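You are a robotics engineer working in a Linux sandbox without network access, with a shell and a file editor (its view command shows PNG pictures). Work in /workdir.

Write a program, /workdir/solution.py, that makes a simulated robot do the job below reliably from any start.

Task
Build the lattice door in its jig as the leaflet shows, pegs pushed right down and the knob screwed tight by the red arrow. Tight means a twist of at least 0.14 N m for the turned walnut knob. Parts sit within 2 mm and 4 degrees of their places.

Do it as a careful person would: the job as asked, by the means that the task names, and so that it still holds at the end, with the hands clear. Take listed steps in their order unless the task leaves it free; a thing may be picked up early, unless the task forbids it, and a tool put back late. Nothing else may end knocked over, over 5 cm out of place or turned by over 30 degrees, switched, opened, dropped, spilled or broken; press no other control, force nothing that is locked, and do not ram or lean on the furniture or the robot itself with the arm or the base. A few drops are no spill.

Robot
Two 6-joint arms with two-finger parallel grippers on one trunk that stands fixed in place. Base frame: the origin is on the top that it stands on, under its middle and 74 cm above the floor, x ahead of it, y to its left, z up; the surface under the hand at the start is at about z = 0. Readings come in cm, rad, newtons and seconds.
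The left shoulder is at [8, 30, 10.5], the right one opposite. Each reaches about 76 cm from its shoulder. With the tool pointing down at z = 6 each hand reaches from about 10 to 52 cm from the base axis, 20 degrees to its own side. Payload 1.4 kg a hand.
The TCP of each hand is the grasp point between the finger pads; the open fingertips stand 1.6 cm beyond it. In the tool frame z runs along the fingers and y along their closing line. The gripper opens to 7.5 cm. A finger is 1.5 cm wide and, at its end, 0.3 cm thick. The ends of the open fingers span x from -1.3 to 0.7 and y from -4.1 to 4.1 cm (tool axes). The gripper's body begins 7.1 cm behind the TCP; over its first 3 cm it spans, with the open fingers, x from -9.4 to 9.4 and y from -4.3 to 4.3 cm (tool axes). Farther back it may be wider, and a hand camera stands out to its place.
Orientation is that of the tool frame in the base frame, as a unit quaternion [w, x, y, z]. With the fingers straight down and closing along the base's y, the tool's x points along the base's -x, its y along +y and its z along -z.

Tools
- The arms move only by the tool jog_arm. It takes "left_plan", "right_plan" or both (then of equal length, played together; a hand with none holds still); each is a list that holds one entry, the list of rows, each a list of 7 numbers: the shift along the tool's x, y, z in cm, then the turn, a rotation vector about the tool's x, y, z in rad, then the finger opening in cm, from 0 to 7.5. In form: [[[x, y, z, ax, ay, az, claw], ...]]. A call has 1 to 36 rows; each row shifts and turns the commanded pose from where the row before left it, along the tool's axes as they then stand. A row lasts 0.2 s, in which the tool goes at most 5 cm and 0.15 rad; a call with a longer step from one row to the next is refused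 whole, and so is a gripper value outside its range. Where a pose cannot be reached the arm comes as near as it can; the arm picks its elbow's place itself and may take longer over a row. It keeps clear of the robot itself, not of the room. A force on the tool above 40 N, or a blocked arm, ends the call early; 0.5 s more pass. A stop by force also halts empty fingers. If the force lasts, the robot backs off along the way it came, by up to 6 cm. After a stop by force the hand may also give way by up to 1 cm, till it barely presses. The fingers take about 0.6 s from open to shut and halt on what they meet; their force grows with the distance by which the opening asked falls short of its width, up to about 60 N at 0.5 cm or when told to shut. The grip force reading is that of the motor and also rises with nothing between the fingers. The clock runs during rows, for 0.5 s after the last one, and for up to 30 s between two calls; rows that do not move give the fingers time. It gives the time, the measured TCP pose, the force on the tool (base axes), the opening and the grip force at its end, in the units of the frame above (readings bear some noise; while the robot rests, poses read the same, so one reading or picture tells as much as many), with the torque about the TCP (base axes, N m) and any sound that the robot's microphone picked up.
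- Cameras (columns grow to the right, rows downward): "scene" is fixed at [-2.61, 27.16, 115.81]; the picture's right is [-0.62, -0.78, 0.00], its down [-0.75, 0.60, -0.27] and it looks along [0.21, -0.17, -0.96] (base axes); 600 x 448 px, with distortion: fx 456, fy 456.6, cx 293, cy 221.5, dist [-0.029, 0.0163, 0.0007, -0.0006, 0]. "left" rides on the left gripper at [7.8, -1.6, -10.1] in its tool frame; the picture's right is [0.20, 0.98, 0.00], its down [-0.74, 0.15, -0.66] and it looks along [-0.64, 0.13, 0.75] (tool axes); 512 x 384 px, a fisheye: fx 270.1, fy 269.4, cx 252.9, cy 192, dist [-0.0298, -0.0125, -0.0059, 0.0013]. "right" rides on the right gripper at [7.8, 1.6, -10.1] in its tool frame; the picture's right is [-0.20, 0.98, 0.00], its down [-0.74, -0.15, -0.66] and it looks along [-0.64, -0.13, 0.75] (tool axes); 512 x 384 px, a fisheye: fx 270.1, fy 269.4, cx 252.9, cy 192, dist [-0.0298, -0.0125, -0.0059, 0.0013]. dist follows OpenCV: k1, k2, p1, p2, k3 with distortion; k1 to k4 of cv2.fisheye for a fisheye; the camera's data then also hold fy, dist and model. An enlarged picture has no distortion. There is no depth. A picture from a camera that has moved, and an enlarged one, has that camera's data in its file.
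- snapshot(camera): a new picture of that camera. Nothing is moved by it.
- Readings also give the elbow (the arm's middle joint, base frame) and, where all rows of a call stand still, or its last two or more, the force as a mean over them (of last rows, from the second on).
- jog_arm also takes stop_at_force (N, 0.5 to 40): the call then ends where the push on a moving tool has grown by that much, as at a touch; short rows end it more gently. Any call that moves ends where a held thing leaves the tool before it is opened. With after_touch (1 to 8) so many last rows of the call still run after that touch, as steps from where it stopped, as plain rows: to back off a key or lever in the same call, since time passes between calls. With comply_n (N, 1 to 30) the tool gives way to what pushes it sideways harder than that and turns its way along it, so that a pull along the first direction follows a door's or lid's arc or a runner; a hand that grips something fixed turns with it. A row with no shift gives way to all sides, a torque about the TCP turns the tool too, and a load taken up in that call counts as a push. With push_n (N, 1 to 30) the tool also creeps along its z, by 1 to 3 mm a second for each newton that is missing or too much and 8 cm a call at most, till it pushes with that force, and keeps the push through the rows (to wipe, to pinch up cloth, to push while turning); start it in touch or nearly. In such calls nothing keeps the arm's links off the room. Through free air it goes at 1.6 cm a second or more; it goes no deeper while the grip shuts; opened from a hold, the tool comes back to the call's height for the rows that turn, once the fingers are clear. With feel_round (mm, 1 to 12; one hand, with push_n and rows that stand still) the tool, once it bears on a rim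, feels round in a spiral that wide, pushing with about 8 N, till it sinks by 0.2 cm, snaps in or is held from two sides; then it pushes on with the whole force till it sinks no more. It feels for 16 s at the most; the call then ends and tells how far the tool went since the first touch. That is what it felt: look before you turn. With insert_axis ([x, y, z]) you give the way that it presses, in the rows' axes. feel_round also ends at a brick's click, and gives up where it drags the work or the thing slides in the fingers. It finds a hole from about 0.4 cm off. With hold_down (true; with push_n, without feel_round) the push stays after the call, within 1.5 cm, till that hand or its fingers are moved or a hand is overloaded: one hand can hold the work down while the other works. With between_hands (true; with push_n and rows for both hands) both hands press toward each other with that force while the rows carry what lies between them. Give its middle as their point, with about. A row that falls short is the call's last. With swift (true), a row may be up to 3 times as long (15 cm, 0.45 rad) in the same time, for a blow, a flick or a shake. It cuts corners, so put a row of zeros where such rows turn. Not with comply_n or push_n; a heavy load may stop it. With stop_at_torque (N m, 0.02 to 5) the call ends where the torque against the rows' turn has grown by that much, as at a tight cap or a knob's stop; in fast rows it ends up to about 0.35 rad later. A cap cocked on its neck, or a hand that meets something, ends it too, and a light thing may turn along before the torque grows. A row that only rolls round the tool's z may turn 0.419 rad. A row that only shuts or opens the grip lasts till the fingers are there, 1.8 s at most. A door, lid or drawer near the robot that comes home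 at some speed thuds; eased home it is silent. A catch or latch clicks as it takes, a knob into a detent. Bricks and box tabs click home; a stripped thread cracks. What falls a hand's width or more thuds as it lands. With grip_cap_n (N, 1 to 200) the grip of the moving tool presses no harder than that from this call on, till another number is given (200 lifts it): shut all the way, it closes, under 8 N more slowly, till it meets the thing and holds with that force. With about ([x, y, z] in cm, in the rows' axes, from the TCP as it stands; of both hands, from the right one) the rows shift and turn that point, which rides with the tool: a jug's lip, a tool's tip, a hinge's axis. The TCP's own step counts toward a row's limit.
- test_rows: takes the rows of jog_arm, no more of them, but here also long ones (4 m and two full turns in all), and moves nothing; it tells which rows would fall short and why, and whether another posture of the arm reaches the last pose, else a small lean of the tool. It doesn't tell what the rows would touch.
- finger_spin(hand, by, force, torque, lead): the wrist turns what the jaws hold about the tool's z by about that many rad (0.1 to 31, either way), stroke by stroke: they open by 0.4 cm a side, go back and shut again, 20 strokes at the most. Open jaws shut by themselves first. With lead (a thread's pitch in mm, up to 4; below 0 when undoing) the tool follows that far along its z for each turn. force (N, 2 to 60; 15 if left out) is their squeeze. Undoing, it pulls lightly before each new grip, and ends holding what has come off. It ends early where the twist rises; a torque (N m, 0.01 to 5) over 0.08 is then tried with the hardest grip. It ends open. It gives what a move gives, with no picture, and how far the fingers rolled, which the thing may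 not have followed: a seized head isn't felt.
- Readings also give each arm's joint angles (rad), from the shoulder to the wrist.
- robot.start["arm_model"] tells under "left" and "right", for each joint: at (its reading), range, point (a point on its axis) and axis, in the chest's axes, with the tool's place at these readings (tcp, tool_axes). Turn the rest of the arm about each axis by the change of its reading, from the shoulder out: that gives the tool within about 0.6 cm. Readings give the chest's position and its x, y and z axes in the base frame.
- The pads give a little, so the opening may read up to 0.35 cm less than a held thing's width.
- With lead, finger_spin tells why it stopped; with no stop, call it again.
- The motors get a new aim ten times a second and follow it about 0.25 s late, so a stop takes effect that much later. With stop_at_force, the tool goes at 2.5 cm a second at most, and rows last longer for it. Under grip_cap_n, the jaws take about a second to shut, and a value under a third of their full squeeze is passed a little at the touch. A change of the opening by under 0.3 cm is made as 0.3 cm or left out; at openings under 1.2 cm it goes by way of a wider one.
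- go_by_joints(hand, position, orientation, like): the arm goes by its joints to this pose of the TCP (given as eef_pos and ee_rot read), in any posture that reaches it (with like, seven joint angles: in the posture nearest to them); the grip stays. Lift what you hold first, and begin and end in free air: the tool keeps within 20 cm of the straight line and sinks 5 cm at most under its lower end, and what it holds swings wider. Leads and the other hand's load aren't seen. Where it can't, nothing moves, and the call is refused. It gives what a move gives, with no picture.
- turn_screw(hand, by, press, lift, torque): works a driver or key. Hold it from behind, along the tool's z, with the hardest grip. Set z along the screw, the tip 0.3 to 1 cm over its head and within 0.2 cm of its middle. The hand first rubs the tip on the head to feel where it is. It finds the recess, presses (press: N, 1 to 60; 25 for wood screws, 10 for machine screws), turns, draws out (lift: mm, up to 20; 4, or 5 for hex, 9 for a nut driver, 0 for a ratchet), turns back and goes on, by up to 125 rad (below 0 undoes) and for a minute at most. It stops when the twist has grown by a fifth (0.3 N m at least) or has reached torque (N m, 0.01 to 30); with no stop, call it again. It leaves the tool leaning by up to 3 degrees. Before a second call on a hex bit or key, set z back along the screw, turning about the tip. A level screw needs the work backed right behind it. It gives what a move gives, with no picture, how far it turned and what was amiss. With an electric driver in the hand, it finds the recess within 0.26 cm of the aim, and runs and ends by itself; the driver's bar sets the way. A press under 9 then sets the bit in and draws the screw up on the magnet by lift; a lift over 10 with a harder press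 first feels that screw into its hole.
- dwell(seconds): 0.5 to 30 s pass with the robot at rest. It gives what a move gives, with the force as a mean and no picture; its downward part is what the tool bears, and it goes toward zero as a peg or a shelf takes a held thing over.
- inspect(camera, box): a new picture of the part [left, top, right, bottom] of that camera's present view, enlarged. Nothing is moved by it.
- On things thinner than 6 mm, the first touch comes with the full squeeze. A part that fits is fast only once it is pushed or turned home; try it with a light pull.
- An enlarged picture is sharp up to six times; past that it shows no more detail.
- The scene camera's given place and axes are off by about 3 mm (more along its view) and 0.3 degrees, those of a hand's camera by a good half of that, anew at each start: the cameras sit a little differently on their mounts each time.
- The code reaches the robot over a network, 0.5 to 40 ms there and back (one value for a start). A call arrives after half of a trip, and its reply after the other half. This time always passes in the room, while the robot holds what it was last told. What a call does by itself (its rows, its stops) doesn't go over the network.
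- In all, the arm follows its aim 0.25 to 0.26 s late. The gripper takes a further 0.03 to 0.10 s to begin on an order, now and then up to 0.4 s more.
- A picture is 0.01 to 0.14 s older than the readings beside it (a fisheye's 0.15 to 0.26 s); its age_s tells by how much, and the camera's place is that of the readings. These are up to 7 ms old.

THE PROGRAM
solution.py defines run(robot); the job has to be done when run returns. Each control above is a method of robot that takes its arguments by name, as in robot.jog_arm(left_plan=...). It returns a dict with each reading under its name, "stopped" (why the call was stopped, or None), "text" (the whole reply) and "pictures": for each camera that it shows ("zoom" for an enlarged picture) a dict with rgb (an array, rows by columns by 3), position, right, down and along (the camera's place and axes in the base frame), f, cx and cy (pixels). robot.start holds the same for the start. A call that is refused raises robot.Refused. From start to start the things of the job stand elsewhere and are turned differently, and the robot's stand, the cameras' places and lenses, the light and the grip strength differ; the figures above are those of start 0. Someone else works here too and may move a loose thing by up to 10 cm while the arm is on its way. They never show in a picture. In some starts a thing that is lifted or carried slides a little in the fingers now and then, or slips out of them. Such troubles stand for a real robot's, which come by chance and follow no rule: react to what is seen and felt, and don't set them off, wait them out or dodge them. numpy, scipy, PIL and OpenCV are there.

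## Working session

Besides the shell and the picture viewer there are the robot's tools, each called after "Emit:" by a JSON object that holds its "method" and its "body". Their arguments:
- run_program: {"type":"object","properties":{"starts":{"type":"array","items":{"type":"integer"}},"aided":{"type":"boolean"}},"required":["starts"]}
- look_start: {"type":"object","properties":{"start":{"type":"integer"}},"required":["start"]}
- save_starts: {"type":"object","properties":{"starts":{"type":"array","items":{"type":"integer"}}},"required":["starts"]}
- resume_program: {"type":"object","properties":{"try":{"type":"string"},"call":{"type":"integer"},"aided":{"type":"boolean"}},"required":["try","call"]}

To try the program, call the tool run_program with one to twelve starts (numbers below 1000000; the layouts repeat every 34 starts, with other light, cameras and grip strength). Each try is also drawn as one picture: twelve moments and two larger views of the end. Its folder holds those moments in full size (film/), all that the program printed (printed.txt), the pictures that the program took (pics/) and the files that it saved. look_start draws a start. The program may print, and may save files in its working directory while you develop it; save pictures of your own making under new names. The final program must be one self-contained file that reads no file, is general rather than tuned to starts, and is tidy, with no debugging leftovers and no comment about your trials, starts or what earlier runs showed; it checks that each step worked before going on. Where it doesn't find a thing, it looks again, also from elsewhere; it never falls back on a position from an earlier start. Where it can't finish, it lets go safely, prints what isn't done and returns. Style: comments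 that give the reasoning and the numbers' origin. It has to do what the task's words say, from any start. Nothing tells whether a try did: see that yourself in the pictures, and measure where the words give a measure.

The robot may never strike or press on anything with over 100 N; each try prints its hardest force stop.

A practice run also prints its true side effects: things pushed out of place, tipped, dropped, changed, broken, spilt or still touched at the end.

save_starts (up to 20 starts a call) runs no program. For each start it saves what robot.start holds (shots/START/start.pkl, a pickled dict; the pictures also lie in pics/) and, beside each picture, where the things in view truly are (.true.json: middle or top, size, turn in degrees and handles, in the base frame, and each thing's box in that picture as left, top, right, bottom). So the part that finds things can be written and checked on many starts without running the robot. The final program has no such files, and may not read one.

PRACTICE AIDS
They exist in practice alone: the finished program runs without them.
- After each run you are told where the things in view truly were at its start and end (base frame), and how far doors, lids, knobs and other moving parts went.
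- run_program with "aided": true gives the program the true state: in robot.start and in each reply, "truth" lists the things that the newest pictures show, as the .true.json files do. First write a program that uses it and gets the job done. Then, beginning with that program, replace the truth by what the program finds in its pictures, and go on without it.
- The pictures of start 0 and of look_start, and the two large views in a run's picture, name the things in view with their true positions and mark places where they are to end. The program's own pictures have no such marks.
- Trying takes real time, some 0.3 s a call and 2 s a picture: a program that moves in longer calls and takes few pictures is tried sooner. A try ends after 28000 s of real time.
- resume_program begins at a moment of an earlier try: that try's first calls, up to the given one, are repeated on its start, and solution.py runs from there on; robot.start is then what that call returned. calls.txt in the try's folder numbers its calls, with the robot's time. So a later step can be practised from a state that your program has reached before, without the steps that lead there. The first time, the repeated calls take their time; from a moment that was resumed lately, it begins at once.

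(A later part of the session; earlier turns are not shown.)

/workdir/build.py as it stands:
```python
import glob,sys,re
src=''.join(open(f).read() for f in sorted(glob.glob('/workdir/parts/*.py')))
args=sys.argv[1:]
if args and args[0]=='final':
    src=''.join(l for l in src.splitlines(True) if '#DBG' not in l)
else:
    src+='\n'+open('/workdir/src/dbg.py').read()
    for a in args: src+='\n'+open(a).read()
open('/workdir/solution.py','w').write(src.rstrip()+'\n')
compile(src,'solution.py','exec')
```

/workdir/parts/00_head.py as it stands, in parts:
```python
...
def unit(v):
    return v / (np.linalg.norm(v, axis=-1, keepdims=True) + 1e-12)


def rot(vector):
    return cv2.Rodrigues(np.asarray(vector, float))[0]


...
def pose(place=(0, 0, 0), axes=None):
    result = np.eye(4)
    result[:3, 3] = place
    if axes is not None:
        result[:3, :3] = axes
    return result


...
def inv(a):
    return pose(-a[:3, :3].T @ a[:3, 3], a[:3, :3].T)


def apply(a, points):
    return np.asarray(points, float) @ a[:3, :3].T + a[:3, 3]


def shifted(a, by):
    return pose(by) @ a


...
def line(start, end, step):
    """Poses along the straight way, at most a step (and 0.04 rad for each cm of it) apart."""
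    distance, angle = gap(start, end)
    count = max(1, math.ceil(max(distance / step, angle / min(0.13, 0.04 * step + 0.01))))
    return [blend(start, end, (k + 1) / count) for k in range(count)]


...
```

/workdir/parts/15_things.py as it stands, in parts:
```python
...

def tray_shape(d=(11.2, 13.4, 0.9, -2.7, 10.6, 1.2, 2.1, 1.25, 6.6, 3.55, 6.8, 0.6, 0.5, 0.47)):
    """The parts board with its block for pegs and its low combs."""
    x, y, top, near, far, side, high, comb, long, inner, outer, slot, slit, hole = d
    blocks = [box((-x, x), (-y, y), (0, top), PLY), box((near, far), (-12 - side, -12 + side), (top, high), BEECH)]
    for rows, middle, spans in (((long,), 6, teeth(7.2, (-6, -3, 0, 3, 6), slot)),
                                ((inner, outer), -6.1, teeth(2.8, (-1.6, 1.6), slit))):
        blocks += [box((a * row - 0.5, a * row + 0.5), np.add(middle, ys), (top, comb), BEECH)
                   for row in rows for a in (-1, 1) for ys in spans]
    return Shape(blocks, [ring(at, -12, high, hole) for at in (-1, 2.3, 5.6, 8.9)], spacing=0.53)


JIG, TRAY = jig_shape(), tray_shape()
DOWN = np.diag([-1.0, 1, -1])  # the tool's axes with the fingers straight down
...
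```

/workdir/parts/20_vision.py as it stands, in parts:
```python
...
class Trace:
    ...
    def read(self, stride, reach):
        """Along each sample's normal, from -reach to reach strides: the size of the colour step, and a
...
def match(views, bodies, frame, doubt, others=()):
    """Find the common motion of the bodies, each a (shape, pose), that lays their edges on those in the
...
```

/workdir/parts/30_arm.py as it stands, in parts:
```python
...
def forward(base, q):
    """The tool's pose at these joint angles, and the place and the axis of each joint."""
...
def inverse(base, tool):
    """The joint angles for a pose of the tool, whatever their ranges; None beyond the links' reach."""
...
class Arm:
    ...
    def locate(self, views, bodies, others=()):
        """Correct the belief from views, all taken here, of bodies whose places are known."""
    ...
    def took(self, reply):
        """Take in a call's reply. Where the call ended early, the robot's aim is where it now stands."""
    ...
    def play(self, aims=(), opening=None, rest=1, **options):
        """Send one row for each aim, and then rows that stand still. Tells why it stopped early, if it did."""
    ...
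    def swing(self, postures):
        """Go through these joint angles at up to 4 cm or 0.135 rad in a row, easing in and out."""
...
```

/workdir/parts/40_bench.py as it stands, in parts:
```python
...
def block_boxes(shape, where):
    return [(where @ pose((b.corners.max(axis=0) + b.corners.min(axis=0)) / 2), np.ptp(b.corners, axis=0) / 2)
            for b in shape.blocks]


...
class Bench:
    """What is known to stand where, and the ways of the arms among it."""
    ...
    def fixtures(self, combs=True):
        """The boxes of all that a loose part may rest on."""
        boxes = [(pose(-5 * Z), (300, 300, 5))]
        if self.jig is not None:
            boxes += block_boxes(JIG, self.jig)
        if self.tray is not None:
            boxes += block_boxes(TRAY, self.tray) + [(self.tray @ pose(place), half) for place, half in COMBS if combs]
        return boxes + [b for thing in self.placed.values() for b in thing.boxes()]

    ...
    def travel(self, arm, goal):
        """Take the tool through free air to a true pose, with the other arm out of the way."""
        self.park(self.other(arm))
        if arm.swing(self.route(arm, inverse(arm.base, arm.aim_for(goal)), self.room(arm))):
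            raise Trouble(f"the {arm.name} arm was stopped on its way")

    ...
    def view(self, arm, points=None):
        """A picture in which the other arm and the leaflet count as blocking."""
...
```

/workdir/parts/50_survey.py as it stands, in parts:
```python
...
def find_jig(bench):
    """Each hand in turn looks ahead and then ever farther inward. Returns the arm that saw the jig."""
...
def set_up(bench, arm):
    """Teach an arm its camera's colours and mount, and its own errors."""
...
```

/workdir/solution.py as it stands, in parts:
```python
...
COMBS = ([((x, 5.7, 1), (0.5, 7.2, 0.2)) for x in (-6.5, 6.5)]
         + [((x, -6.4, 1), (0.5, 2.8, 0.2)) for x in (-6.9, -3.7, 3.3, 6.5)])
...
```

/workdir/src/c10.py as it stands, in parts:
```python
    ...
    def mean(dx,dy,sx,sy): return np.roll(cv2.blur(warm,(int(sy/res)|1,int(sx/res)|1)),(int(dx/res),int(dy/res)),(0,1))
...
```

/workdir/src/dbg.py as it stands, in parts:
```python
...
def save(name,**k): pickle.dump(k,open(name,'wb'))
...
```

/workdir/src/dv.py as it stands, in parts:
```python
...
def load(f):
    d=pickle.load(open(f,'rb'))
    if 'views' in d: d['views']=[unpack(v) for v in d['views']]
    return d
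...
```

```bash
cd /workdir; cat parts/50_survey.py; cat src/dbg.py src/e5.py
```

```text
# ------------------------------------------------------------------------------------------ finding things

class Map:
    """A grid of points over a part of the bench, on which views are laid together."""

    def __init__(self, frame, low, high, cell, height):
        xs, ys = np.arange(low[0], high[0], cell), np.arange(low[1], high[1], cell)
        self.cell, self.shape = cell, (len(xs), len(ys))
        grid = np.stack([*np.meshgrid(xs, ys, indexing="ij"), np.full(self.shape, height)], axis=-1)
        self.points = apply(frame, grid.reshape(-1, 3))

    def blend(self, views, features, bodies=()):
        """features(view, colours) at each point, from the steepest view that sees it, and where any does."""
        total, best = None, np.full(len(self.points), 0.35)
        for view in views:
            pixels = view.project(self.points)
            steep = unit(view.camera[:3, 3] - self.points)[:, 2]
            seen = np.flatnonzero(view.inside(pixels) & (steep > best))
            seen = seen[~view.hidden(self.points[seen], bodies)]
            values = features(view, view.colours(pixels.reshape(*self.shape, 2)).reshape(-1, 3)[seen])
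            total = np.zeros((len(best), values.shape[1]), np.float32) if total is None else total
            total[seen], best[seen] = values, steep[seen]
        return total.reshape(*self.shape, -1), best.reshape(self.shape) > 0.35

    def find_plate(self, views, half, sign):
        """The likeliest pose, up to a half turn, of a rectangle that is warmer (sign 1) or colder (-1) in
        colour than each of its four borders, and by how much."""
        span = COLOURS[PLY, :2] - COLOURS[BLUE, :2]
        warmth, seen = self.blend(views, lambda view, rgb: chroma(rgb)[:, :2] @ span[:, None] / (span @ span))
        warmth, seen = sign * warmth[..., 0] * seen, seen.astype(np.float32)
        size = math.ceil((math.hypot(*half) + 3) / self.cell)
        u, v = np.mgrid[-size:size + 1, -size:size + 1] * self.cell
        best = (-1.0, None)
        for yaw in np.arange(-math.pi / 2, math.pi / 2 - 0.01, math.pi / 16):
            x, y = u * math.cos(yaw) + v * math.sin(yaw), v * math.cos(yaw) - u * math.sin(yaw)
            along, across = np.abs(x) < half[0], np.abs(y) < half[1]
            masks = [along & across] + [across & (np.abs(x - s * (half[0] + 1.2)) < 1.2) for s in (-1, 1)]
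            masks += [along & (np.abs(y - s * (half[1] + 1.2)) < 1.2) for s in (-1, 1)]
            kernels = [(mask / mask.sum()).astype(np.float32) for mask in masks]
            shares = np.array([cv2.filter2D(seen, -1, k, borderType=cv2.BORDER_CONSTANT) for k in kernels])
            means = np.array([cv2.filter2D(warmth, -1, k, borderType=cv2.BORDER_CONSTANT) for k in kernels])
            means /= np.maximum(shares, 0.01)
            merit = np.where(shares.min(axis=0) > 0.35, means[0] - (means[1:].max(axis=0) + means[1:].mean(axis=0)) / 2, -1)
            if merit.max() > best[0]:
                best = (float(merit.max()), pose(self.points[merit.argmax()] * [1, 1, 0], rot(yaw * Z)))
        return best


def sample(view, points):
    """The median colour of those points that show."""
    points = points[view.inside(view.project(points)) & ~view.hidden(points)]
    return np.median(view.colours(view.project(points)[None])[0], axis=0) if len(points) > 2 else None


def learn_colours(view, jig):
    grid = np.array([(x, y, BOARD) for x in np.arange(-11, 11.1, 0.5) for y in np.arange(-13, 13.1, 0.5)])
    x, y = np.abs(grid[:, :2]).T
    colours = [sample(view, apply(jig, grid[mask])) for mask in ((x > 7.8) & (y < 7.5) | (y > 10.2) & (x < 5),
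                                                                 (x < 6) & (y < 8.5))]
    if all(colour is not None for colour in colours):
        view.palette.learn(*colours)


def spot_jig(view):
    """The jig's pose as this view has it, if it shows: a cold panel on warm plywood, and the red arrow."""
    eye = view.camera[:3, 3]
    contrast, jig = Map(np.eye(4), eye - 55, eye + 55, 0.6, 1.4).find_plate([view], (6.9, 9.4), -1)
    if contrast < 0.4:
        return None
    learn_colours(view, jig)
    fit = match([view], [(JIG, jig)], jig, [0.8, 0.8, 0.8, 0.04, 0.04, 0.08])
    log("spot %.2f %.2f" % (contrast, fit.score), deg(untwist(fit.motion @ jig)))  #DBG
    dump("spot", view, fit)  #DBG
    if fit.score < 0.18:
        return None
    ends = [fit.motion @ jig @ turned(k * math.pi * Z) for k in (0, 1)]
    colours = [sample(view, apply(end, [(-11.5 + 0.2 * a, 0.2 * b, BOARD) for a, b in CORNERS])) for end in ends]
    red = [0.5 if colour is None else (chroma(colour) - view.palette.offset)[0] for colour in colours]
    return ends[int(np.argmax(red))] if abs(red[0] - red[1]) > 0.2 else None


def level(where):
    return pose(where[:3, 3] * [1, 1, 0], rot(heading(where[:3, 0]) * Z))


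def find_jig(bench):
    """Each hand in turn looks ahead and then ever farther inward. Returns the arm that saw the jig."""
    for inward, arm in itertools.product((0, 0.45, -0.4, 0.9), bench.arms):
        bench.park(bench.other(arm))
        arm.swing(bench.route(arm, FOLDED - arm.side * inward * np.eye(6)[0], bench.room(arm)))
        jig = spot_jig(bench.view(arm))
        if jig is not None:
            bench.jig = level(jig)
            return arm
    raise Trouble("the jig is not to be seen")


def calibrate(bench, arm, landmarks, count):
    """Look at the landmarks from postures that are as unlike as can be, which shows the joints' errors."""
    choices = [c for _, where in landmarks for distance in (21, 27, 35) for c in bench.vantages(arm, where[:3, 3], distance)]
    been, good = [arm.q], 0
    for _ in range(2 * count):
        choices.sort(key=lambda c: -min(np.abs(c[1] - q) @ [2, 1, 1, 1, 1, 0.7] for q in been) + 3 * c[0][2, 2])
        if good == count or not bench.go_to_one(arm, choices):
            break
        been.append(arm.q)
        before = arm.tool  #DBG
        fit = arm.locate([bench.view(arm)], landmarks)
        log("cal", arm.name, fit and "%.2f %d" % (fit.score, fit.support), deg(untwist(inv(before) @ arm.tool)))  #DBG
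        good += fit is not None
    if good < 3:
        raise Trouble(f"the {arm.name} camera does not make out the jig")


def set_up(bench, arm):
    """Teach an arm its camera's colours and mount, and its own errors."""
    for distance in (30, 36, 42, 26):
        if bench.go_to_one(arm, bench.vantages(arm, bench.jig[:3, 3], distance)):
            jig = spot_jig(bench.view(arm))
            if jig is not None:
                arm.errors[18:20] += bench.jig[:2, 3] - jig[:2, 3]
                break
    else:
        raise Trouble(f"the {arm.name} camera does not find the jig")
    arm.find_mount()
    view = bench.view(arm)
    if arm.locate([view], [(JIG, bench.jig)]):
        learn_colours(view, bench.jig)
    calibrate(bench, arm, [(JIG, bench.jig)], 5)


def scan(bench, targets, distance=28):
    """A wide view of each target, taken by the nearer hand."""
    views = []
    for arm in bench.arms:
        for target in targets:
            if arm is min(bench.arms, key=lambda a: np.linalg.norm(a.foot - target)):
                if bench.go_to_one(arm, bench.vantages(arm, target, distance) + bench.vantages(arm, target, distance + 8)):
                    views.append(bench.view(arm))
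    return views


def survey_targets(bench):
    xs, ys = (-21, 0, 21), np.linspace(BENCH_Y[0] + 12, BENCH_Y[1] - 12, 6)
    return [apply(bench.jig, (x, y, 0)) for k, y in enumerate(ys) for x in xs[::(-1) ** k]]


def bench_map(bench, cell, middle=(0, 0, 0), radius=200):
    """A map of the bench's top within a square about a point."""
    middle, (low, high) = apply(inv(bench.jig), middle)[:2], np.transpose([BENCH_X, BENCH_Y])
    return Map(bench.jig, np.clip(middle - radius, low, high - 5), np.clip(middle + radius, low + 5, high), cell, 0.6)


def best_views(views, points, bodies=()):
    """The views in order of how fully, how steeply and from how near they show these points."""
    def merit(view):
        shown = view.inside(view.project(points), 4) & ~view.hidden(points, bodies)
        sight = view.camera[:3, 3] - points.mean(axis=0)
        return shown.mean() ** 3 * unit(sight)[2] / np.linalg.norm(sight)
    return sorted(views, key=merit, reverse=True)


def find_tray(bench, views):
    chart = bench_map(bench, 0.6)
    for view in views:
        view.blockers.append((JIG, bench.jig, 0.3))
    _, tray = chart.find_plate(views, TRAY.high[:2], 1)
    for view in views:
        view.blockers.pop()
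    if tray is not None:
        view = best_views(views, apply(tray, [(a * 11, b * 13, 1) for a, b in CORNERS] + [Z]))[0]
        ends = [tray @ turned(k * math.pi * Z) for k in (0, 1)]
        fits = [match([view], [(TRAY, end)], end, [0.6, 0.6, 0.1, 0.005, 0.005, 0.06]) for end in ends]
        fit, end = max(zip(fits, ends), key=lambda pair: pair[0].score)
        log("tray", [round(f.score, 2) for f in fits], deg(untwist(inv(bench.jig) @ fit.motion @ end)))  #DBG
        if fit.score > 0.15:
            bench.tray = level(fit.motion @ end)


def find_leaflet(bench, views):
    """The leaflet is the one large pale patch. Its foot is the straight stretch of the patch's near edge."""
    chart = bench_map(bench, 0.4)
    chart.points[:, 2] = 0
    pale, _ = chart.blend(views, lambda view, rgb: view.palette.shares(rgb)[:, [WHITE, MAPLE]].sum(axis=1, keepdims=True))
    patch = cv2.morphologyEx((cv2.blur(pale[..., 0], (3, 3)) > 0.6).astype(np.uint8), cv2.MORPH_OPEN, np.ones((5, 5)))
    patch[:int(-BENCH_X[0] / chart.cell)] = 0
    columns = np.flatnonzero(patch.any(axis=0))
    edge = chart.points.reshape(*chart.shape, 3)[patch.argmax(axis=0)[columns], columns]
    foot = edge[:0]
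    for a, b in zip(edge, edge[40:]):
        on_line = edge[np.abs(np.cross(edge - a, unit(b - a))[:, 2]) < 0.5]
        foot = max(foot, on_line, key=len)
    if len(foot) * chart.cell > 25:
        # It is an A3 sheet that leans back by 30 degrees; the box also takes in the fold behind it.
        middle, axes = (foot[0] + foot[-1]) / 2, rot((heading(foot[-1] - foot[0]) - math.pi / 2) * Z)
        half = max(21.5, np.linalg.norm(foot[-1] - foot[0]) / 2, 43 - np.linalg.norm(foot[-1] - foot[0]) / 2)
        bench.leaflet = (pose(middle, axes @ rot(0.52 * Y)) @ pose((7.7, 0, 15)), (8, half, 16))
        log("leaflet", apply(inv(bench.jig), middle), half)  #DBG


def strongest_strip(points, width):
    """Among scattered points, the straight unbroken strip of this width that holds the most. Returns its
    middle, heading and length, and which points are in it."""
    angles = np.arange(120) * math.pi / 120
    across = (points[:, :2] - points[:, :2].mean(axis=0)) @ np.array([-np.sin(angles), np.cos(angles)])
    bins = np.round((across - across.min()) / 0.1).astype(int)
    counts = np.array([np.bincount(column, minlength=bins.max() + 1) for column in bins.T], np.float32)
    counts = cv2.blur(cv2.blur(counts, (int(width / 0.1) | 1, 1), borderType=cv2.BORDER_CONSTANT), (5, 1))
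    angle, offset = np.unravel_index(counts.argmax(), counts.shape)
    inside = np.abs(bins[:, angle] - offset) * 0.1 <= width / 2 + 0.1
    along = points @ [math.cos(angles[angle]), math.sin(angles[angle]), 0]
    ordered = np.sort(along[inside])
    run = max(np.split(ordered, np.flatnonzero(np.diff(ordered) > 1.5) + 1), key=len)
    inside &= (along >= run[0]) & (along <= run[-1])
    middle = points[inside].mean(axis=0)
    middle += ((run[0] + run[-1]) / 2 - along[inside].mean()) * rot(angles[angle] * Z)[:, 0]
    return middle, angles[angle], run[-1] - run[0] + 0.2, inside


def rest_on(ground, middle, yaw, half):
    """The pose of a box of these half sizes that lies along a heading over a point: like any straight thing,
    it rests on the highest line between two points of the ground to either side of its middle."""
    axes = rot(yaw * Z)
    spots = np.linspace(-half[0], half[0], 2 * math.ceil(half[0] / 0.4) + 2) * 0.93
    heights = ground.heights(middle + np.outer(spots, axes[:, 0]))
    near, far = np.split(np.array([spots, heights]), 2, axis=1)
    slopes = (far[1] - near[1][:, None]) / (far[0] - near[0][:, None])
    levels = near[1][:, None] - slopes * near[0][:, None] - 1e-3 * np.abs(slopes)
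    slope = slopes.flat[levels.argmax()] * (half[0] > 2)
    return pose((*middle[:2], levels.max() + half[2]), axes @ rot(-math.atan(slope) * Y))


def guesses(ground, material, middle, yaw, length):
    """The kinds of part, with poses, that might show as this strip."""
    for kind in KINDS:
        for rest in kind.rests if kind.material == material else ():
            half = np.abs(rest[:3, :3]) @ kind.half
            # A part may show shorter where it is hidden, and longer by its height in a slanting view.
            spare = 2 * half[0] - length
            if -1 - 1.5 * half[2] < spare < 1.5 + 0.9 * half[0]:
                for shift in (0,) if spare < 1.2 else (-spare / 2, 0, spare / 2):
                    where = rest_on(ground, middle + shift * rot(yaw * Z)[:, 0], yaw, half)
                    yield kind, where @ rest
                    if kind is PEG and half[2] > 1 and where[2, 3] > 3:
                        yield kind, shifted(where, -1.2 * Z) @ rest  # sunk in a hole of the peg block


def weigh(view, kind, where, doubt, others):
    """Fit a part to a view. Returns its pose and the evidence for it: the edges that agree, less a toll on
    all that should show, and none unless the inside has the part's colour."""
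    frame = pose(where[:3, 3], rot(heading(where[:3, 2] if kind.round else where[:3, 0]) * Z))
    fit = match([view], [(kind.shape, where)], frame, doubt, others)
    where = fit.motion @ where
    core = apply(where, kind.spheres[:, :3])
    core = core[view.inside(view.project(core)) & ~view.hidden(core, others)]
    if not fit.traces or not len(core):
        return -1.0, where, fit
    trace, own = fit.traces[0], view.palette.shares(view.colours(view.project(core)[None], 0.7))[..., kind.material].mean()
    evidence = (trace.agreed - np.where(trace.outline, 0.22, 0.06)) @ trace.length / (trace.outline @ trace.length + 30)
    return (evidence * (trace.outline @ trace.length + 30) if own > 0.3 and evidence > 0.08 else -1.0), where, fit


def identify(bench, view, candidates, doubt):
    """The best of the candidates, each a (kind, pose), as a Thing; None if none fits."""
    others = bench.bodies(-0.05)
    results = [(*weigh(view, kind, where, doubt, others), kind) for kind, where in candidates]
    results.sort(key=lambda result: -result[0])
    log("  id", [(k.name[:7], int(e), round(f.score, 2)) for e, w, f, k in results[:4]], len(results))  #DBG
    if not results or results[0][0] < 0:
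        return None
    _, where, fit, kind = results[0]
    dump("id", view, fit)  #DBG
    return Thing(kind, where)


Strip = collections.namedtuple("Strip", "material middle yaw length")


def axis_points(strip, beyond=0.0):
    return strip.middle + np.outer(np.linspace(-1, 1, 9) * (strip.length / 2 + beyond), rot(strip.yaw * Z)[:, 0])


def find_strips(bench, views, middle=(0, 0, 0), radius=200):
    """Strips of the parts' colours that these views show, apart from the parts that are known."""
    chart = bench_map(bench, 0.2 if radius > 8 else 0.1, middle, radius)
    chart.points[:, 2] += Room(bench.fixtures(combs=False)).heights(chart.points)
    known = [(thing.kind.shape, thing.pose, 0.35) for thing in [*bench.placed.values(), *bench.loose]]
    if bench.leaflet:
        known.append((Shape([box(*np.outer(bench.leaflet[1], (-1, 1)), WHITE)], spacing=50), bench.leaflet[0], 0.3))
    shares, _ = chart.blend(views, lambda view, rgb: view.palette.shares(rgb)[:, [CHERRY, MAPLE, WALNUT]], known)
    cherry, maple, walnut = (cv2.blur(shares[..., k], (3, 3)) for k in range(3))
    # Walnut that stands on wood shines as red as cherry, but cherry parts are all broad.
    broad = cv2.morphologyEx((cherry > 0.5).astype(np.uint8), cv2.MORPH_OPEN, np.ones((int(1.2 / chart.cell),) * 2))
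    slim = (cherry + walnut > 0.5) & (cv2.dilate(broad, np.ones((int(1.8 / chart.cell),) * 2)) == 0)
    for material, mask, width, least in ((CHERRY, broad > 0, 2.8, 8), (MAPLE, maple > 0.5, 0.8, 1.5), (WALNUT, slim, 0.9, 0.35)):
        count, labels = cv2.connectedComponents(cv2.dilate(mask.astype(np.uint8), np.ones((5, 5))))
        for label in range(1, count):
            points = chart.points[(mask & (labels == label)).ravel()]
            while len(points):
                *strip, inside = strongest_strip(points, width)
                if inside.sum() * chart.cell ** 2 < least:
                    break
                yield Strip(material, *strip)
                local = (points - strip[0]) @ rot(strip[1] * Z)
                points = points[(np.abs(local[:, 0]) > strip[2] / 2 + 0.6) | (np.abs(local[:, 1]) > width / 2 + 0.6)]


def covers(thing, point):
    return np.all(np.abs(apply(inv(thing.pose), point)) < thing.kind.half + 0.7)


def examine(bench, seed):
    """Take a close look at a strip, and add the part that it is."""
    arm = min(bench.arms, key=lambda a: np.linalg.norm(a.foot - seed.middle))
    ends = axis_points(seed, 2.5)
    if not any(bench.go_to_one(arm, bench.vantages(arm, ends, distance + 0.3 * seed.length)) for distance in (17, 23, 30)):
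        return
    view = bench.view(arm, np.vstack([ends + 2.5 * way for way in (X, Y, -X, -Y, Z)]))
    ground = Room(bench.fixtures(combs=False))
    for strip in find_strips(bench, [view], seed.middle, seed.length / 2 + 5):
        near = cdist(axis_points(strip), axis_points(seed)).min() < 2 and strip.material == seed.material
        if near and not any(covers(thing, strip.middle) for thing in bench.loose):
            log(strip.material, strip.middle, "%.0f deg, %.1f long" % (math.degrees(strip.yaw), strip.length))  #DBG
            thing = identify(bench, view, guesses(ground, *strip),
                             [0.5, 0.35, 0.15, 0.12, 0.02 + 0.1 / strip.length, 0.02 + 0.2 / strip.length])
            if thing is not None and all(np.linalg.norm(thing.place - other.place) > 0.7 for other in bench.loose):
                bench.loose.append(thing)


def examine_all(bench, seeds):
    """Examine the seeds hand by hand, the nearest one next, but for those that a found part explains."""
    seeds, last = list(seeds), bench.arms[0].tool[:3, 3]
    while seeds:
        seed = seeds.pop(int(np.argmin([np.linalg.norm(s.middle - last) + 100 * (s.middle[1] > 0) for s in seeds])))
        if not any(thing.kind.material == seed.material and covers(thing, seed.middle) for thing in bench.loose):
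            examine(bench, seed)
            last = seed.middle


import pickle, time
from PIL import Image
np.set_printoptions(precision=3,suppress=True,linewidth=200)
def draw(view,traces=(),k=1,gain=1.3):
    im=cv2.resize(np.clip(view.rgb*float(gain),0,255).astype(np.uint8),None,fx=k,fy=k,interpolation=cv2.INTER_CUBIC)
    for t in traces:
        if t.view is not view: continue
        ag=getattr(t,'agreed',np.ones(len(t.pixels)))
        for p,a in zip(t.pixels,ag):
            cv2.circle(im,tuple(int(round(x)) for x in ((p+.5)*k-.5)*16),16,(0,255,0) if a>.3 else (255,255,0) if a>.1 else (255,0,0),-1,cv2.LINE_AA,4)
    return im
_n=[0]
def dump(tag,view,*fits):
    _n[0]+=1
    Image.fromarray(draw(view,[t for f in fits if f for t in f.traces])).save('d%04d_%s.jpg'%(_n[0],tag),quality=88)
def deg(six): return np.r_[six[:3],np.degrees(six[3:])]

VIEWS=[]
def keep_view(arm,view):
    view.arm=arm.name;view.number=len(VIEWS);view.q=arm.q;view.width=arm.width;VIEWS.append(view)
def pack(v):
    return dict(rgb=v.rgb,f=v.f,cx=v.centre[0],cy=v.centre[1],camera=v.camera,pal=(v.palette.offset,v.palette.gain,v.palette.doubt),balls=v.balls,
      blockers=[(1 if s is FINGERS[1] else -1 if s is FINGERS[-1] else 0,w,m) for s,w,m in v.blockers if s in (FINGERS[1],FINGERS[-1],PALM)],arm=v.arm,q=v.q,width=v.width)
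def unpack(d):
    p=Palette();p.offset,p.gain,p.doubt=d['pal']
    v=View(d,d['camera'],p,[(FINGERS[k] if k else PALM,w,m) for k,w,m in d['blockers']]);v.balls=d['balls'];v.arm=d['arm'];v.q=d['q'];v.width=d['width'];return v
def save(name,**k): pickle.dump(k,open(name,'wb'))
_log=[None]
def log(*a):
    if _log[0] is None: _log[0]=open('log.txt','w');_log.append(time.time())
    print('%4d'%(time.time()-_log[1]),*a,file=_log[0],flush=True)
def face(t):
    up=t.pose[2,:3];k=np.abs(up).argmax();return ('+' if up[k]>0 else '-')+'xyz'[k]
def run(robot):
    bench=Bench(robot)
    first=find_jig(bench)
    for arm in (first,bench.other(first)): set_up(bench,arm)
    views=scan(bench,survey_targets(bench))
    find_tray(bench,views);find_leaflet(bench,views)
    seeds=list(find_strips(bench,views));log(len(seeds),'seeds')
    examine_all(bench,seeds)
    log([sum(t.kind is k for t in bench.loose) for k in KINDS],' '.join('%s%s(%.0f,%.0f,%.1f)'%(t.kind.name[:3],face(t),*t.place) for t in bench.loose))
    groups=[]
    for t in bench.loose:
        arm=min(bench.arms,key=lambda a:np.linalg.norm(a.foot-t.place));been=[]
        spots=[t.place] if t.kind.half[0]<4 else [apply(t.pose,(x*(t.kind.half[0]-3),0,0)) for x in(-1,0,1)]
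        for p in spots:
            for k in range(2 if len(spots)==1 else 1):
                ch=[c for d in (17,19,21) for c in bench.vantages(arm,p,d)]
                want=unit(rot(np.random.uniform(0,6.3)*Z)@[.8,0,1])
                ch.sort(key=lambda c:-unit((c[0]@arm.mount)[:3,3]-p)@want)
                if not bench.go_to_one(arm,ch): continue
                r=2.2 if t.kind.round else 3.8
                v=bench.view(arm,p+r*np.vstack([np.eye(3),-np.eye(3)]));been.append(v.number)
        groups.append((KINDS.index(t.kind),t.pose,been))
    save('scan.pkl',views=[pack(v) for v in VIEWS],scan=[v.number for v in views],jig=bench.jig,tray=bench.tray,groups=groups,truth=robot.start.get('truth'))
    print('ok')
```

View /workdir/start0/pics/000_scene.png

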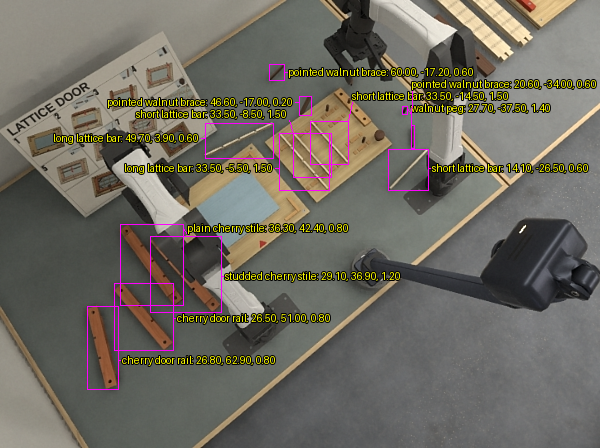

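```bash
cd /workdir; python3 - <<'E'
import re
p='parts/15_things.py';s=open(p).read()
s=s.replace("d=(11.2, 13.4, 0.9, -2.7, 10.6, 1.2, 2.1, 1.25, 6.6, 3.55, 6.8, 0.6, 0.5, 0.47)","d=(11.16, 13.46, 0.9, -2.6, 10.52, 1.2, 1.92, 1.22, 6.6, 3.59, 6.8, 0.66, 0.58, 0.44)")
open(p,'w').write(s)
p='parts/40_bench.py';s=open(p).read()
s=s.replace("boxes += block_boxes(TRAY, self.tray) + [(self.tray @ pose(place), half) for place, half in COMBS if combs]","boxes += block_boxes(TRAY, self.tray)[:None if combs else 2]")
open(p,'w').write(s)
p='parts/50_survey.py';s=open(p).read()
s=s.replace("shifted(where, -1.2 * Z)","shifted(where, -1.0 * Z)")
open(p,'w').write(s)
E
cat > src/e6.py <<'E'
def run(robot):
    bench=Bench(robot);arm=bench.arms[0]
    goal=pose((34,-8,12),rot(0.5*Z)@DOWN)
    q0=inverse(arm.base,goal)
    arm.swing([arm.q,q0])
    print({k:v for k,v in arm.reply.items() if k.startswith('right')})
    A=[]
    def rec(q):
        A.append((q,arm.q.copy(),np.array(arm.reply['right_joint angles']),np.array(arm.reply['right_wrist_force']),arm.reply['time_s']))
    sc=np.array([1,1,1,3,3,3])*0.0006
    for k in list(range(0,16))+list(range(16,-16,-1))+list(range(-16,10)):
        q=q0+k*sc
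        arm.play([forward(arm.base,q)[0]],rest=0);rec(q)
    rng=np.random.default_rng(0)
    B={}
    amp=np.array([1,1,1,3,3,3])*0.008*np.array([1,1,-1,1,1,1])
    pats={'none':[0,0],'alt8':[(-1)**k*(1-k/8) for k in range(9)],'alt16':[(-1)**k*(1-k/16) for k in range(17)],
          'slow8':[(-1)**(k//2)*(1-(k//2)/8) for k in range(18)],'side':[1.5,1.5,1,.6,.3,.1,0,0]}
    for name,pat in pats.items():
        B[name]=[]
        for t in range(8):
            q=q0+rng.normal(size=6)*sc*12
            arm.play([forward(arm.base,q+a*amp)[0] for a in pat],rest=1)
            B[name].append((q,arm.q.copy()))
    save('e6.pkl',A=A,B=B,q0=q0)
E
python3 build.py src/e6.py
```

```text
(no output)
```

Emit:
{"method": "run_program", "body": {"starts": [0,5], "aided": true}}

```text
start 0: the program ran to its end; ended at 172 s after 115 calls; force stops 0; side effects: none; picture: runs/014_start0/film.png
truly, at the start (base frame, cm): studded cherry stile middle [29.1, 36.9, 1.2], turned 4.0 degrees; cherry door rail middle [26.5, 51.0, 0.8], turned -175.0 degrees; plain cherry stile middle [36.3, 42.4, 0.8], turned -180.0 degrees; cherry door rail middle [26.8, 62.9, 0.8], turned -19.0 degrees; long lattice bar middle [49.7, 3.9, 0.6], turned -101.0 degrees; long lattice bar middle [33.5, -5.5, 1.5], turned 0.0 degrees; short lattice bar middle [33.5, -8.5, 1.5], turned 0.0 degrees; short lattice bar middle [14.1, -26.5, 0.6], turned 97.0 degrees; short lattice bar middle [33.5, -14.5, 1.5], turned 0.0 degrees; pointed walnut brace middle [45.6, -33.4, 0.6], turned -42.0 degrees; walnut peg middle [27.8, -22.0, 2.3], turned 179.0 degrees; pointed walnut brace middle [60.0, -17.2, 0.6], turned -79.0 degrees; walnut peg middle [27.7, -37.5, 1.4], turned -71.0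 degrees; pointed walnut brace middle [46.6, -17.0, 0.2], turned 117.0 degrees; walnut peg middle [39.1, -26.5, 2.3], turned -90.0 degrees; pointed walnut brace middle [20.6, -34.0, 0.6], turned -42.0 degrees
truly, at the end (base frame, cm): studded cherry stile middle [29.1, 36.9, 1.2], turned 4.0 degrees; cherry door rail middle [26.5, 51.0, 0.8], turned -175.0 degrees; plain cherry stile middle [36.3, 42.4, 0.8], turned -180.0 degrees; cherry door rail middle [26.8, 62.9, 0.8], turned -19.0 degrees; long lattice bar middle [49.7, 3.9, 0.6], turned -101.0 degrees; long lattice bar middle [33.5, -5.5, 1.5], turned 0.0 degrees; short lattice bar middle [33.5, -8.5, 1.5], turned 0.0 degrees; short lattice bar middle [14.1, -26.5, 0.6], turned 97.0 degrees; short lattice bar middle [33.5, -14.5, 1.5], turned 0.0 degrees; pointed walnut brace middle [45.6, -33.4, 0.6], turned -42.0 degrees; walnut peg middle [27.8, -22.0, 2.3], turned 179.0 degrees; pointed walnut brace middle [60.0, -17.2, 0.6], turned -79.0 degrees; pointed walnut brace middle [46.6, -17.0, 0.2], turned 117.0 degrees; walnut peg middle [39.1, -26.5, 2.3], turned -90.0 degrees; pointed walnut brace middle [20.6, -34.0, 0.6], turned -42.0 degrees; walnut peg middle [41.3, -20.5, 2.3], turned -1.0 degrees
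{'right_eef_pos': [34.04, -8.07, 12.06], 'right_ee_rot': [-0.001, -0.25, 0.968, -0.001], 'right_wrist_force': [-1.7, -0.9, -0.7], 'right_ft_torque': [0.02, 0.02, 0.02], 'right_width': 7.5, 'right_finger_force': 0.0, 'right_joint angles': [0.648, 0.511, 0.0, 1.199, 1.433, 1.573, 0.143], 'right_elbow': [17.91, -21.0, 33.52], "right joints allow a turn about the tool's z of": [1.92, -2.269]}

start 5: the program ran to its end; ended at 172 s after 115 calls; force stops 0; side effects: none; picture: runs/014_start5/film.png
truly, at the start (base frame, cm): studded cherry stile middle [35.3, 43.3, 1.2], turned 0.0 degrees; cherry door rail middle [35.9, 53.4, 0.8], turned 2.0 degrees; plain cherry stile middle [34.5, 47.5, 0.8], turned 0.0 degrees; cherry door rail middle [19.0, 62.4, 0.8], turned -6.0 degrees; long lattice bar middle [16.8, 26.3, 0.6], turned 88.0 degrees; long lattice bar middle [33.5, -0.5, 1.5], turned 0.0 degrees; short lattice bar middle [47.6, -26.0, 0.6], turned 4.0 degrees; short lattice bar middle [33.5, -6.5, 1.5], turned 0.0 degrees; short lattice bar middle [48.7, 5.2, 0.6], turned -97.0 degrees; pointed walnut brace middle [32.7, 6.2, 0.6], turned 178.0 degrees; walnut peg middle [32.5, -21.5, 2.3], turned -90.0 degrees; pointed walnut brace middle [47.2, -20.3, 0.2], turned -125.0 degrees; walnut peg middle [35.0, -16.1, 2.3], turned 127.0 degrees; pointed walnut brace middle [13.8, -13.0, 0.6], turned 131.0 degrees; walnut peg middle [34.0, -29.7, 1.4], turned -47.0 degrees; pointed walnut brace middle [24.4, -31.6, 0.6], turned 13.0 degrees
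truly, at the end (base frame, cm): studded cherry stile middle [35.3, 43.3, 1.2], turned 0.0 degrees; cherry door rail middle [35.9, 53.4, 0.8], turned 2.0 degrees; plain cherry stile middle [34.5, 47.5, 0.8], turned 0.0 degrees; cherry door rail middle [19.0, 62.4, 0.8], turned -6.0 degrees; long lattice bar middle [16.8, 26.3, 0.6], turned 88.0 degrees; long lattice bar middle [33.5, -0.5, 1.5], turned 0.0 degrees; short lattice bar middle [47.6, -26.0, 0.6], turned 4.0 degrees; short lattice bar middle [33.5, -6.5, 1.5], turned 0.0 degrees; short lattice bar middle [48.7, 5.2, 0.6], turned -97.0 degrees; pointed walnut brace middle [32.7, 6.2, 0.6], turned 178.0 degrees; walnut peg middle [32.5, -21.5, 2.3], turned -90.0 degrees; pointed walnut brace middle [47.2, -20.3, 0.2], turned -125.0 degrees; walnut peg middle [35.0, -16.1, 2.3], turned 127.0 degrees; pointed walnut brace middle [13.8, -13.0, 0.6], turned 131.0 degrees; walnut peg middle [34.0, -29.7, 1.4], turned -47.0 degrees; pointed walnut brace middle [24.4, -31.6, 0.6], turned 13.0 degrees
{'right_eef_pos': [33.83, -8.06, 12.06], 'right_ee_rot': [0.001, -0.248, 0.969, 0.003], 'right_wrist_force': [0.7, 0.0, 0.3], 'right_ft_torque': [0.01, 0.0, 0.0], 'right_width': 7.49, 'right_finger_force': 0.0, 'right_joint angles': [0.648, 0.496, 0.0, 1.22, 1.421, 1.567, 0.147], 'right_elbow': [17.62, -21.2, 33.7], "right joints allow a turn about the tool's z of": [1.92, -2.269]}
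```

```bash
cd /workdir; cat > src/t14.py <<'E'
import pickle,numpy as np,sys
np.set_printoptions(precision=1,suppress=True,linewidth=200)
import cv2
im=np.full((900,1200,3),255,np.uint8)
for n,r in enumerate(sys.argv[1:]):
    d=pickle.load(open(r+'/e6.pkl','rb'));q0=d['q0']
    c=np.array([a[0]-q0 for a in d['A']])*1e3;m=np.array([a[1]-q0 for a in d['A']])*1e3
    for j in range(6):
        s=14 if j<3 else 4.6
        ox,oy=200+400*(j%3),225+450*(j//3)
        cv2.line(im,(ox-150,oy+150),(ox+150,oy-150),(200,200,200))
        pts=np.column_stack([ox+c[:,j]*s,oy-m[:,j]*s]).astype(int)
        cv2.polylines(im,[pts],False,[(255,0,0),(0,0,255)][n])
        for p in pts: cv2.circle(im,tuple(int(x) for x in p),2,[(255,0,0),(0,0,255)][n],-1)
    for k,v in d['B'].items():
        e=np.array([b-a for a,b in v])*1e3
        print(k,'mean',e.mean(0),'std',e.std(0))
cv2.imwrite('tmp/a.png',im)
E
python3 src/t14.py runs/014_start0 runs/014_start5
```

```text
none mean [-0.7  2.6  1.7 -1.7  0.6 -0.1] std [2.4 4.  2.5 3.5 3.2 1.9]
alt8 mean [-0.7  0.6  3.5 -2.3  2.  -1.4] std [1.1 2.3 3.5 2.6 1.3 2.1]
alt16 mean [-1.8  0.   5.2 -3.4  2.2 -1. ] std [1.  2.1 2.7 1.9 1.2 2.7]
slow8 mean [-0.2 -3.3  9.6 -5.9  1.4  0.9] std [1.5 2.4 4.9 3.2 2.6 1.5]
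side mean [ 0.7 -0.   7.8 -1.7  4.6  3. ] std [1.3 2.1 4.  3.2 2.  1.9]
none mean [ 0.7  1.9  3.2 -2.5  0.6  0. ] std [2.4 3.4 4.4 4.2 3.7 1.4]
alt8 mean [-0.2 -0.1  3.3 -1.7  0.2 -1.6] std [1.2 1.8 5.  3.1 1.3 1.2]
alt16 mean [-1.2 -1.7  5.6 -4.   0.2 -2.3] std [1.2 1.4 2.9 2.2 1.9 1.6]
slow8 mean [ 0.5 -2.9  7.  -4.1  1.3  1.1] std [1.1 2.5 3.  2.4 2.6 2.1]
side mean [ 2.6 -0.8 10.  -2.9  7.8  4.7] std [1.8 3.6 4.5 4.4 3.2 3.4]
```

View /workdir/tmp/a.png

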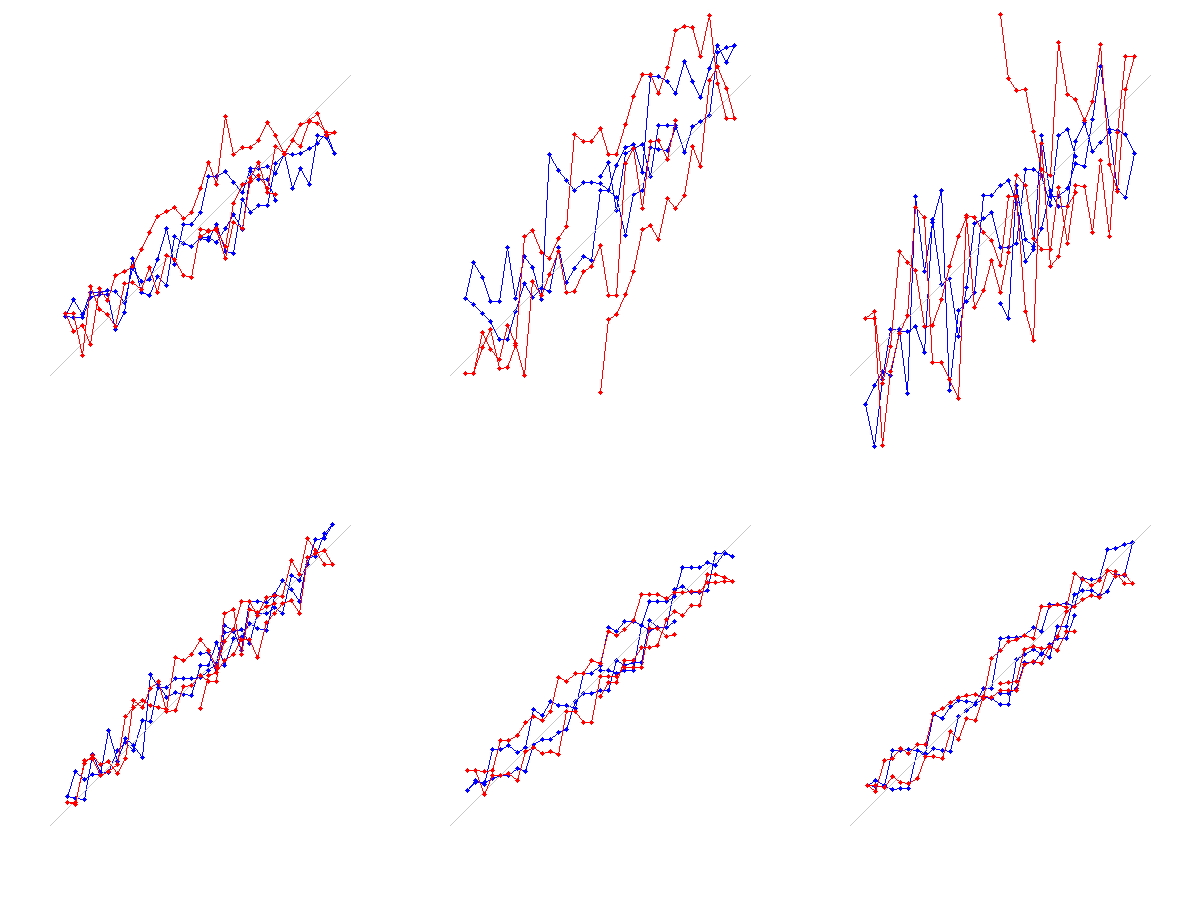

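```bash
cd /workdir; cat > src/t15.py <<'E'
import pickle,numpy as np,sys
np.set_printoptions(precision=1,suppress=True,linewidth=200)
import cv2
im=np.full((900,1200,3),255,np.uint8)
for n,r in enumerate(sys.argv[1:]):
    d=pickle.load(open(r+'/e6.pkl','rb'));q0=d['q0']
    J=np.array([a[2] for a in d['A']]);m0=np.array([a[1] for a in d['A']])
    J=J[:,[0,1,3,4,5,6]]
    print(J[:3],m0[:3])
    sg=np.sign([np.corrcoef(J[:,j],m0[:,j])[0,1] for j in range(6)]);off=(m0-J*sg).mean(0);print(sg,off*1e3,(m0-J*sg).std(0)*1e3)
    c=np.array([a[0]-q0 for a in d['A']])*1e3;m=(J*sg+off-q0)*1e3
    for j in range(6):
        s=14 if j<3 else 4.6
        ox,oy=200+400*(j%3),225+450*(j//3)
        cv2.line(im,(ox-150,oy+150),(ox+150,oy-150),(200,200,200))
        pts=np.column_stack([ox+c[:,j]*s,oy-m[:,j]*s+n*2]).astype(int)
        cv2.polylines(im,[pts],False,[(255,0,0),(0,0,255)][n])
        for p in pts: cv2.circle(im,tuple(int(x) for x in p),2,[(255,0,0),(0,0,255)][n],-1)
cv2.imwrite('tmp/a.png',im)
E
python3 src/t15.py runs/014_start0 runs/014_start5; sed -n 1,12p runs/014_start0/calls.txt | cut -c1-300
```

```text
[[0.6 0.5 1.2 1.4 1.6 0.1]
 [0.6 0.5 1.2 1.4 1.6 0.1]
 [0.6 0.5 1.2 1.4 1.6 0.1]] [[0.6 0.5 1.2 1.4 0.  0.1]
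 [0.6 0.5 1.2 1.4 0.  0.1]
 [0.6 0.5 1.2 1.4 0.  0.1]]
[1. 1. 1. 1. 1. 1.] [   -0.2     0.2    -0.5     0.3 -1571.1    -0.1] [0.7 1.1 1.7 1.3 1.  1.1]
[[0.6 0.5 1.2 1.4 1.6 0.1]
 [0.6 0.5 1.2 1.4 1.6 0.1]
 [0.6 0.5 1.2 1.4 1.6 0.1]] [[ 0.6  0.5  1.2  1.4 -0.   0.1]
 [ 0.6  0.5  1.2  1.4 -0.   0.1]
 [ 0.6  0.5  1.2  1.4 -0.   0.1]]
[1. 1. 1. 1. 1. 1.] [    0.1     0.3    -0.3     0.3 -1570.7     0.1] [0.8 1.3 1.7 1.3 1.1 1. ]
1 2.4 s jog_arm
2 3.1 s jog_arm
3 3.8 s jog_arm
4 4.5 s jog_arm
5 5.3 s jog_arm
6 6.0 s jog_arm
7 6.7 s jog_arm
8 7.4 s jog_arm
9 8.2 s jog_arm
10 8.9 s jog_arm
11 9.6 s jog_arm
12 10.3 s jog_arm
```

View /workdir/tmp/a.png

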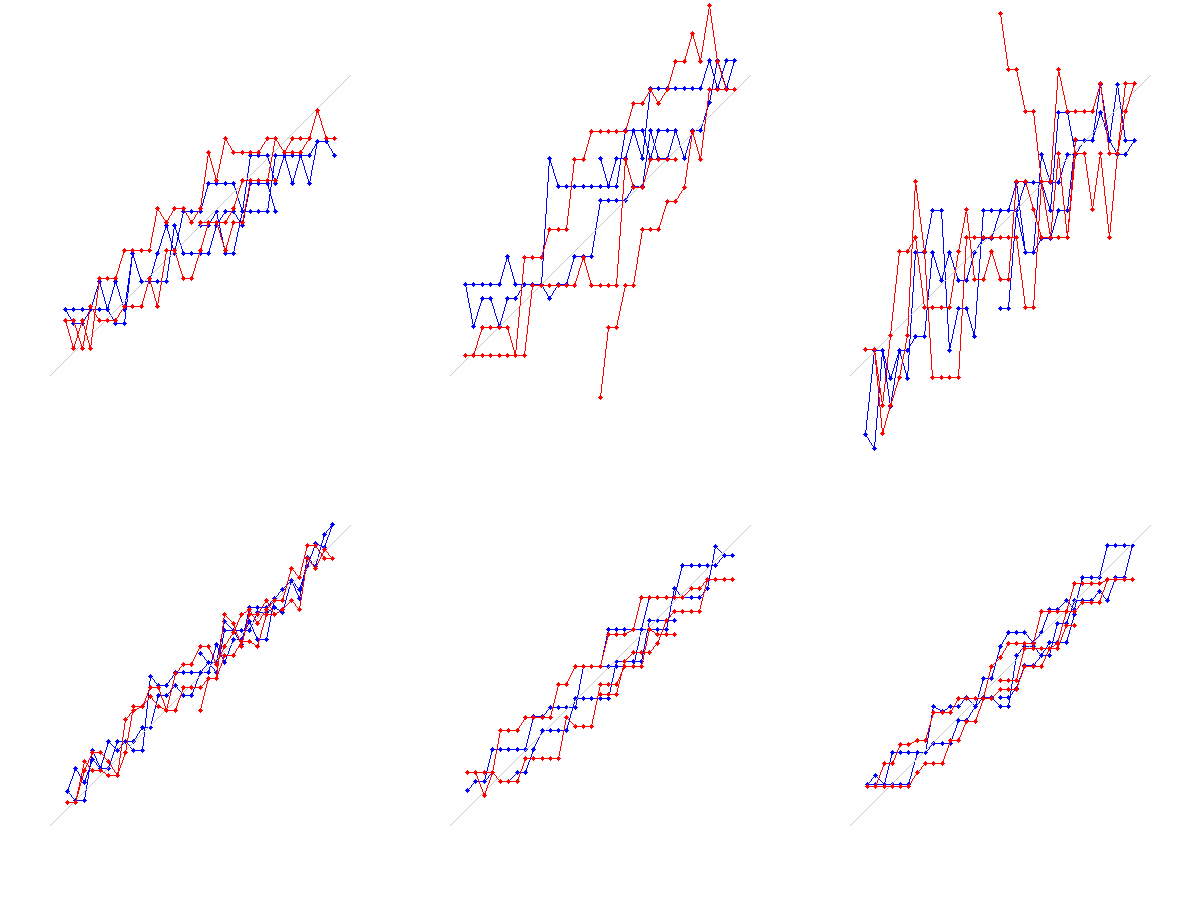

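```bash
cd /workdir; cat > src/e7.py <<'E'
def run(robot):
    bench=Bench(robot);arm=bench.arms[0]
    find_jig(bench);set_up(bench,arm)
    tgt=apply(bench.jig,(-8,-10.5,1.2))
    goal=pose(tgt+[0,0,5],rot(0.5*Z)@DOWN)
    bench.travel(arm,goal)
    pts=tgt+6*np.vstack([np.eye(3)[:2],-np.eye(3)[:2]])
    arm.locate([bench.view(arm)],[(JIG,bench.jig)])
    arm.locate([bench.view(arm,pts)],[(JIG,bench.jig)])
    a0=arm.aim;A=[]
    def rec(tag):
        r=arm.read;J=np.array(arm.reply['right_joint angles'])[[0,1,3,4,5,6]]
        v=bench.view(arm,pts);tool=arm.tool
        f=match([v],[(JIG,bench.jig)],tool,[.15,.15,.15,.01,.01,.01])
        A.append(dict(tag=tag,aim=arm.aim,read=r,cam=arm.read,J=J,model=tool,true=inv(f.motion)@tool,cov=f.covariance,score=f.score))
    d=unit(np.array([1,1,0.]))*0.04
    for k in list(range(0,10))+list(range(10,-10,-1))+list(range(-10,1)):
        arm.play([shifted(a0,k*d)],rest=0);rec('ramp')
        if k%5==0:
            arm.play([],rest=3);rec('still')
            arm.took(robot.dwell(seconds=1));rec('dwell')
    save('e7.pkl',A=A,a0=a0)
E
python3 build.py src/e7.py
```

```text
(no output)
```

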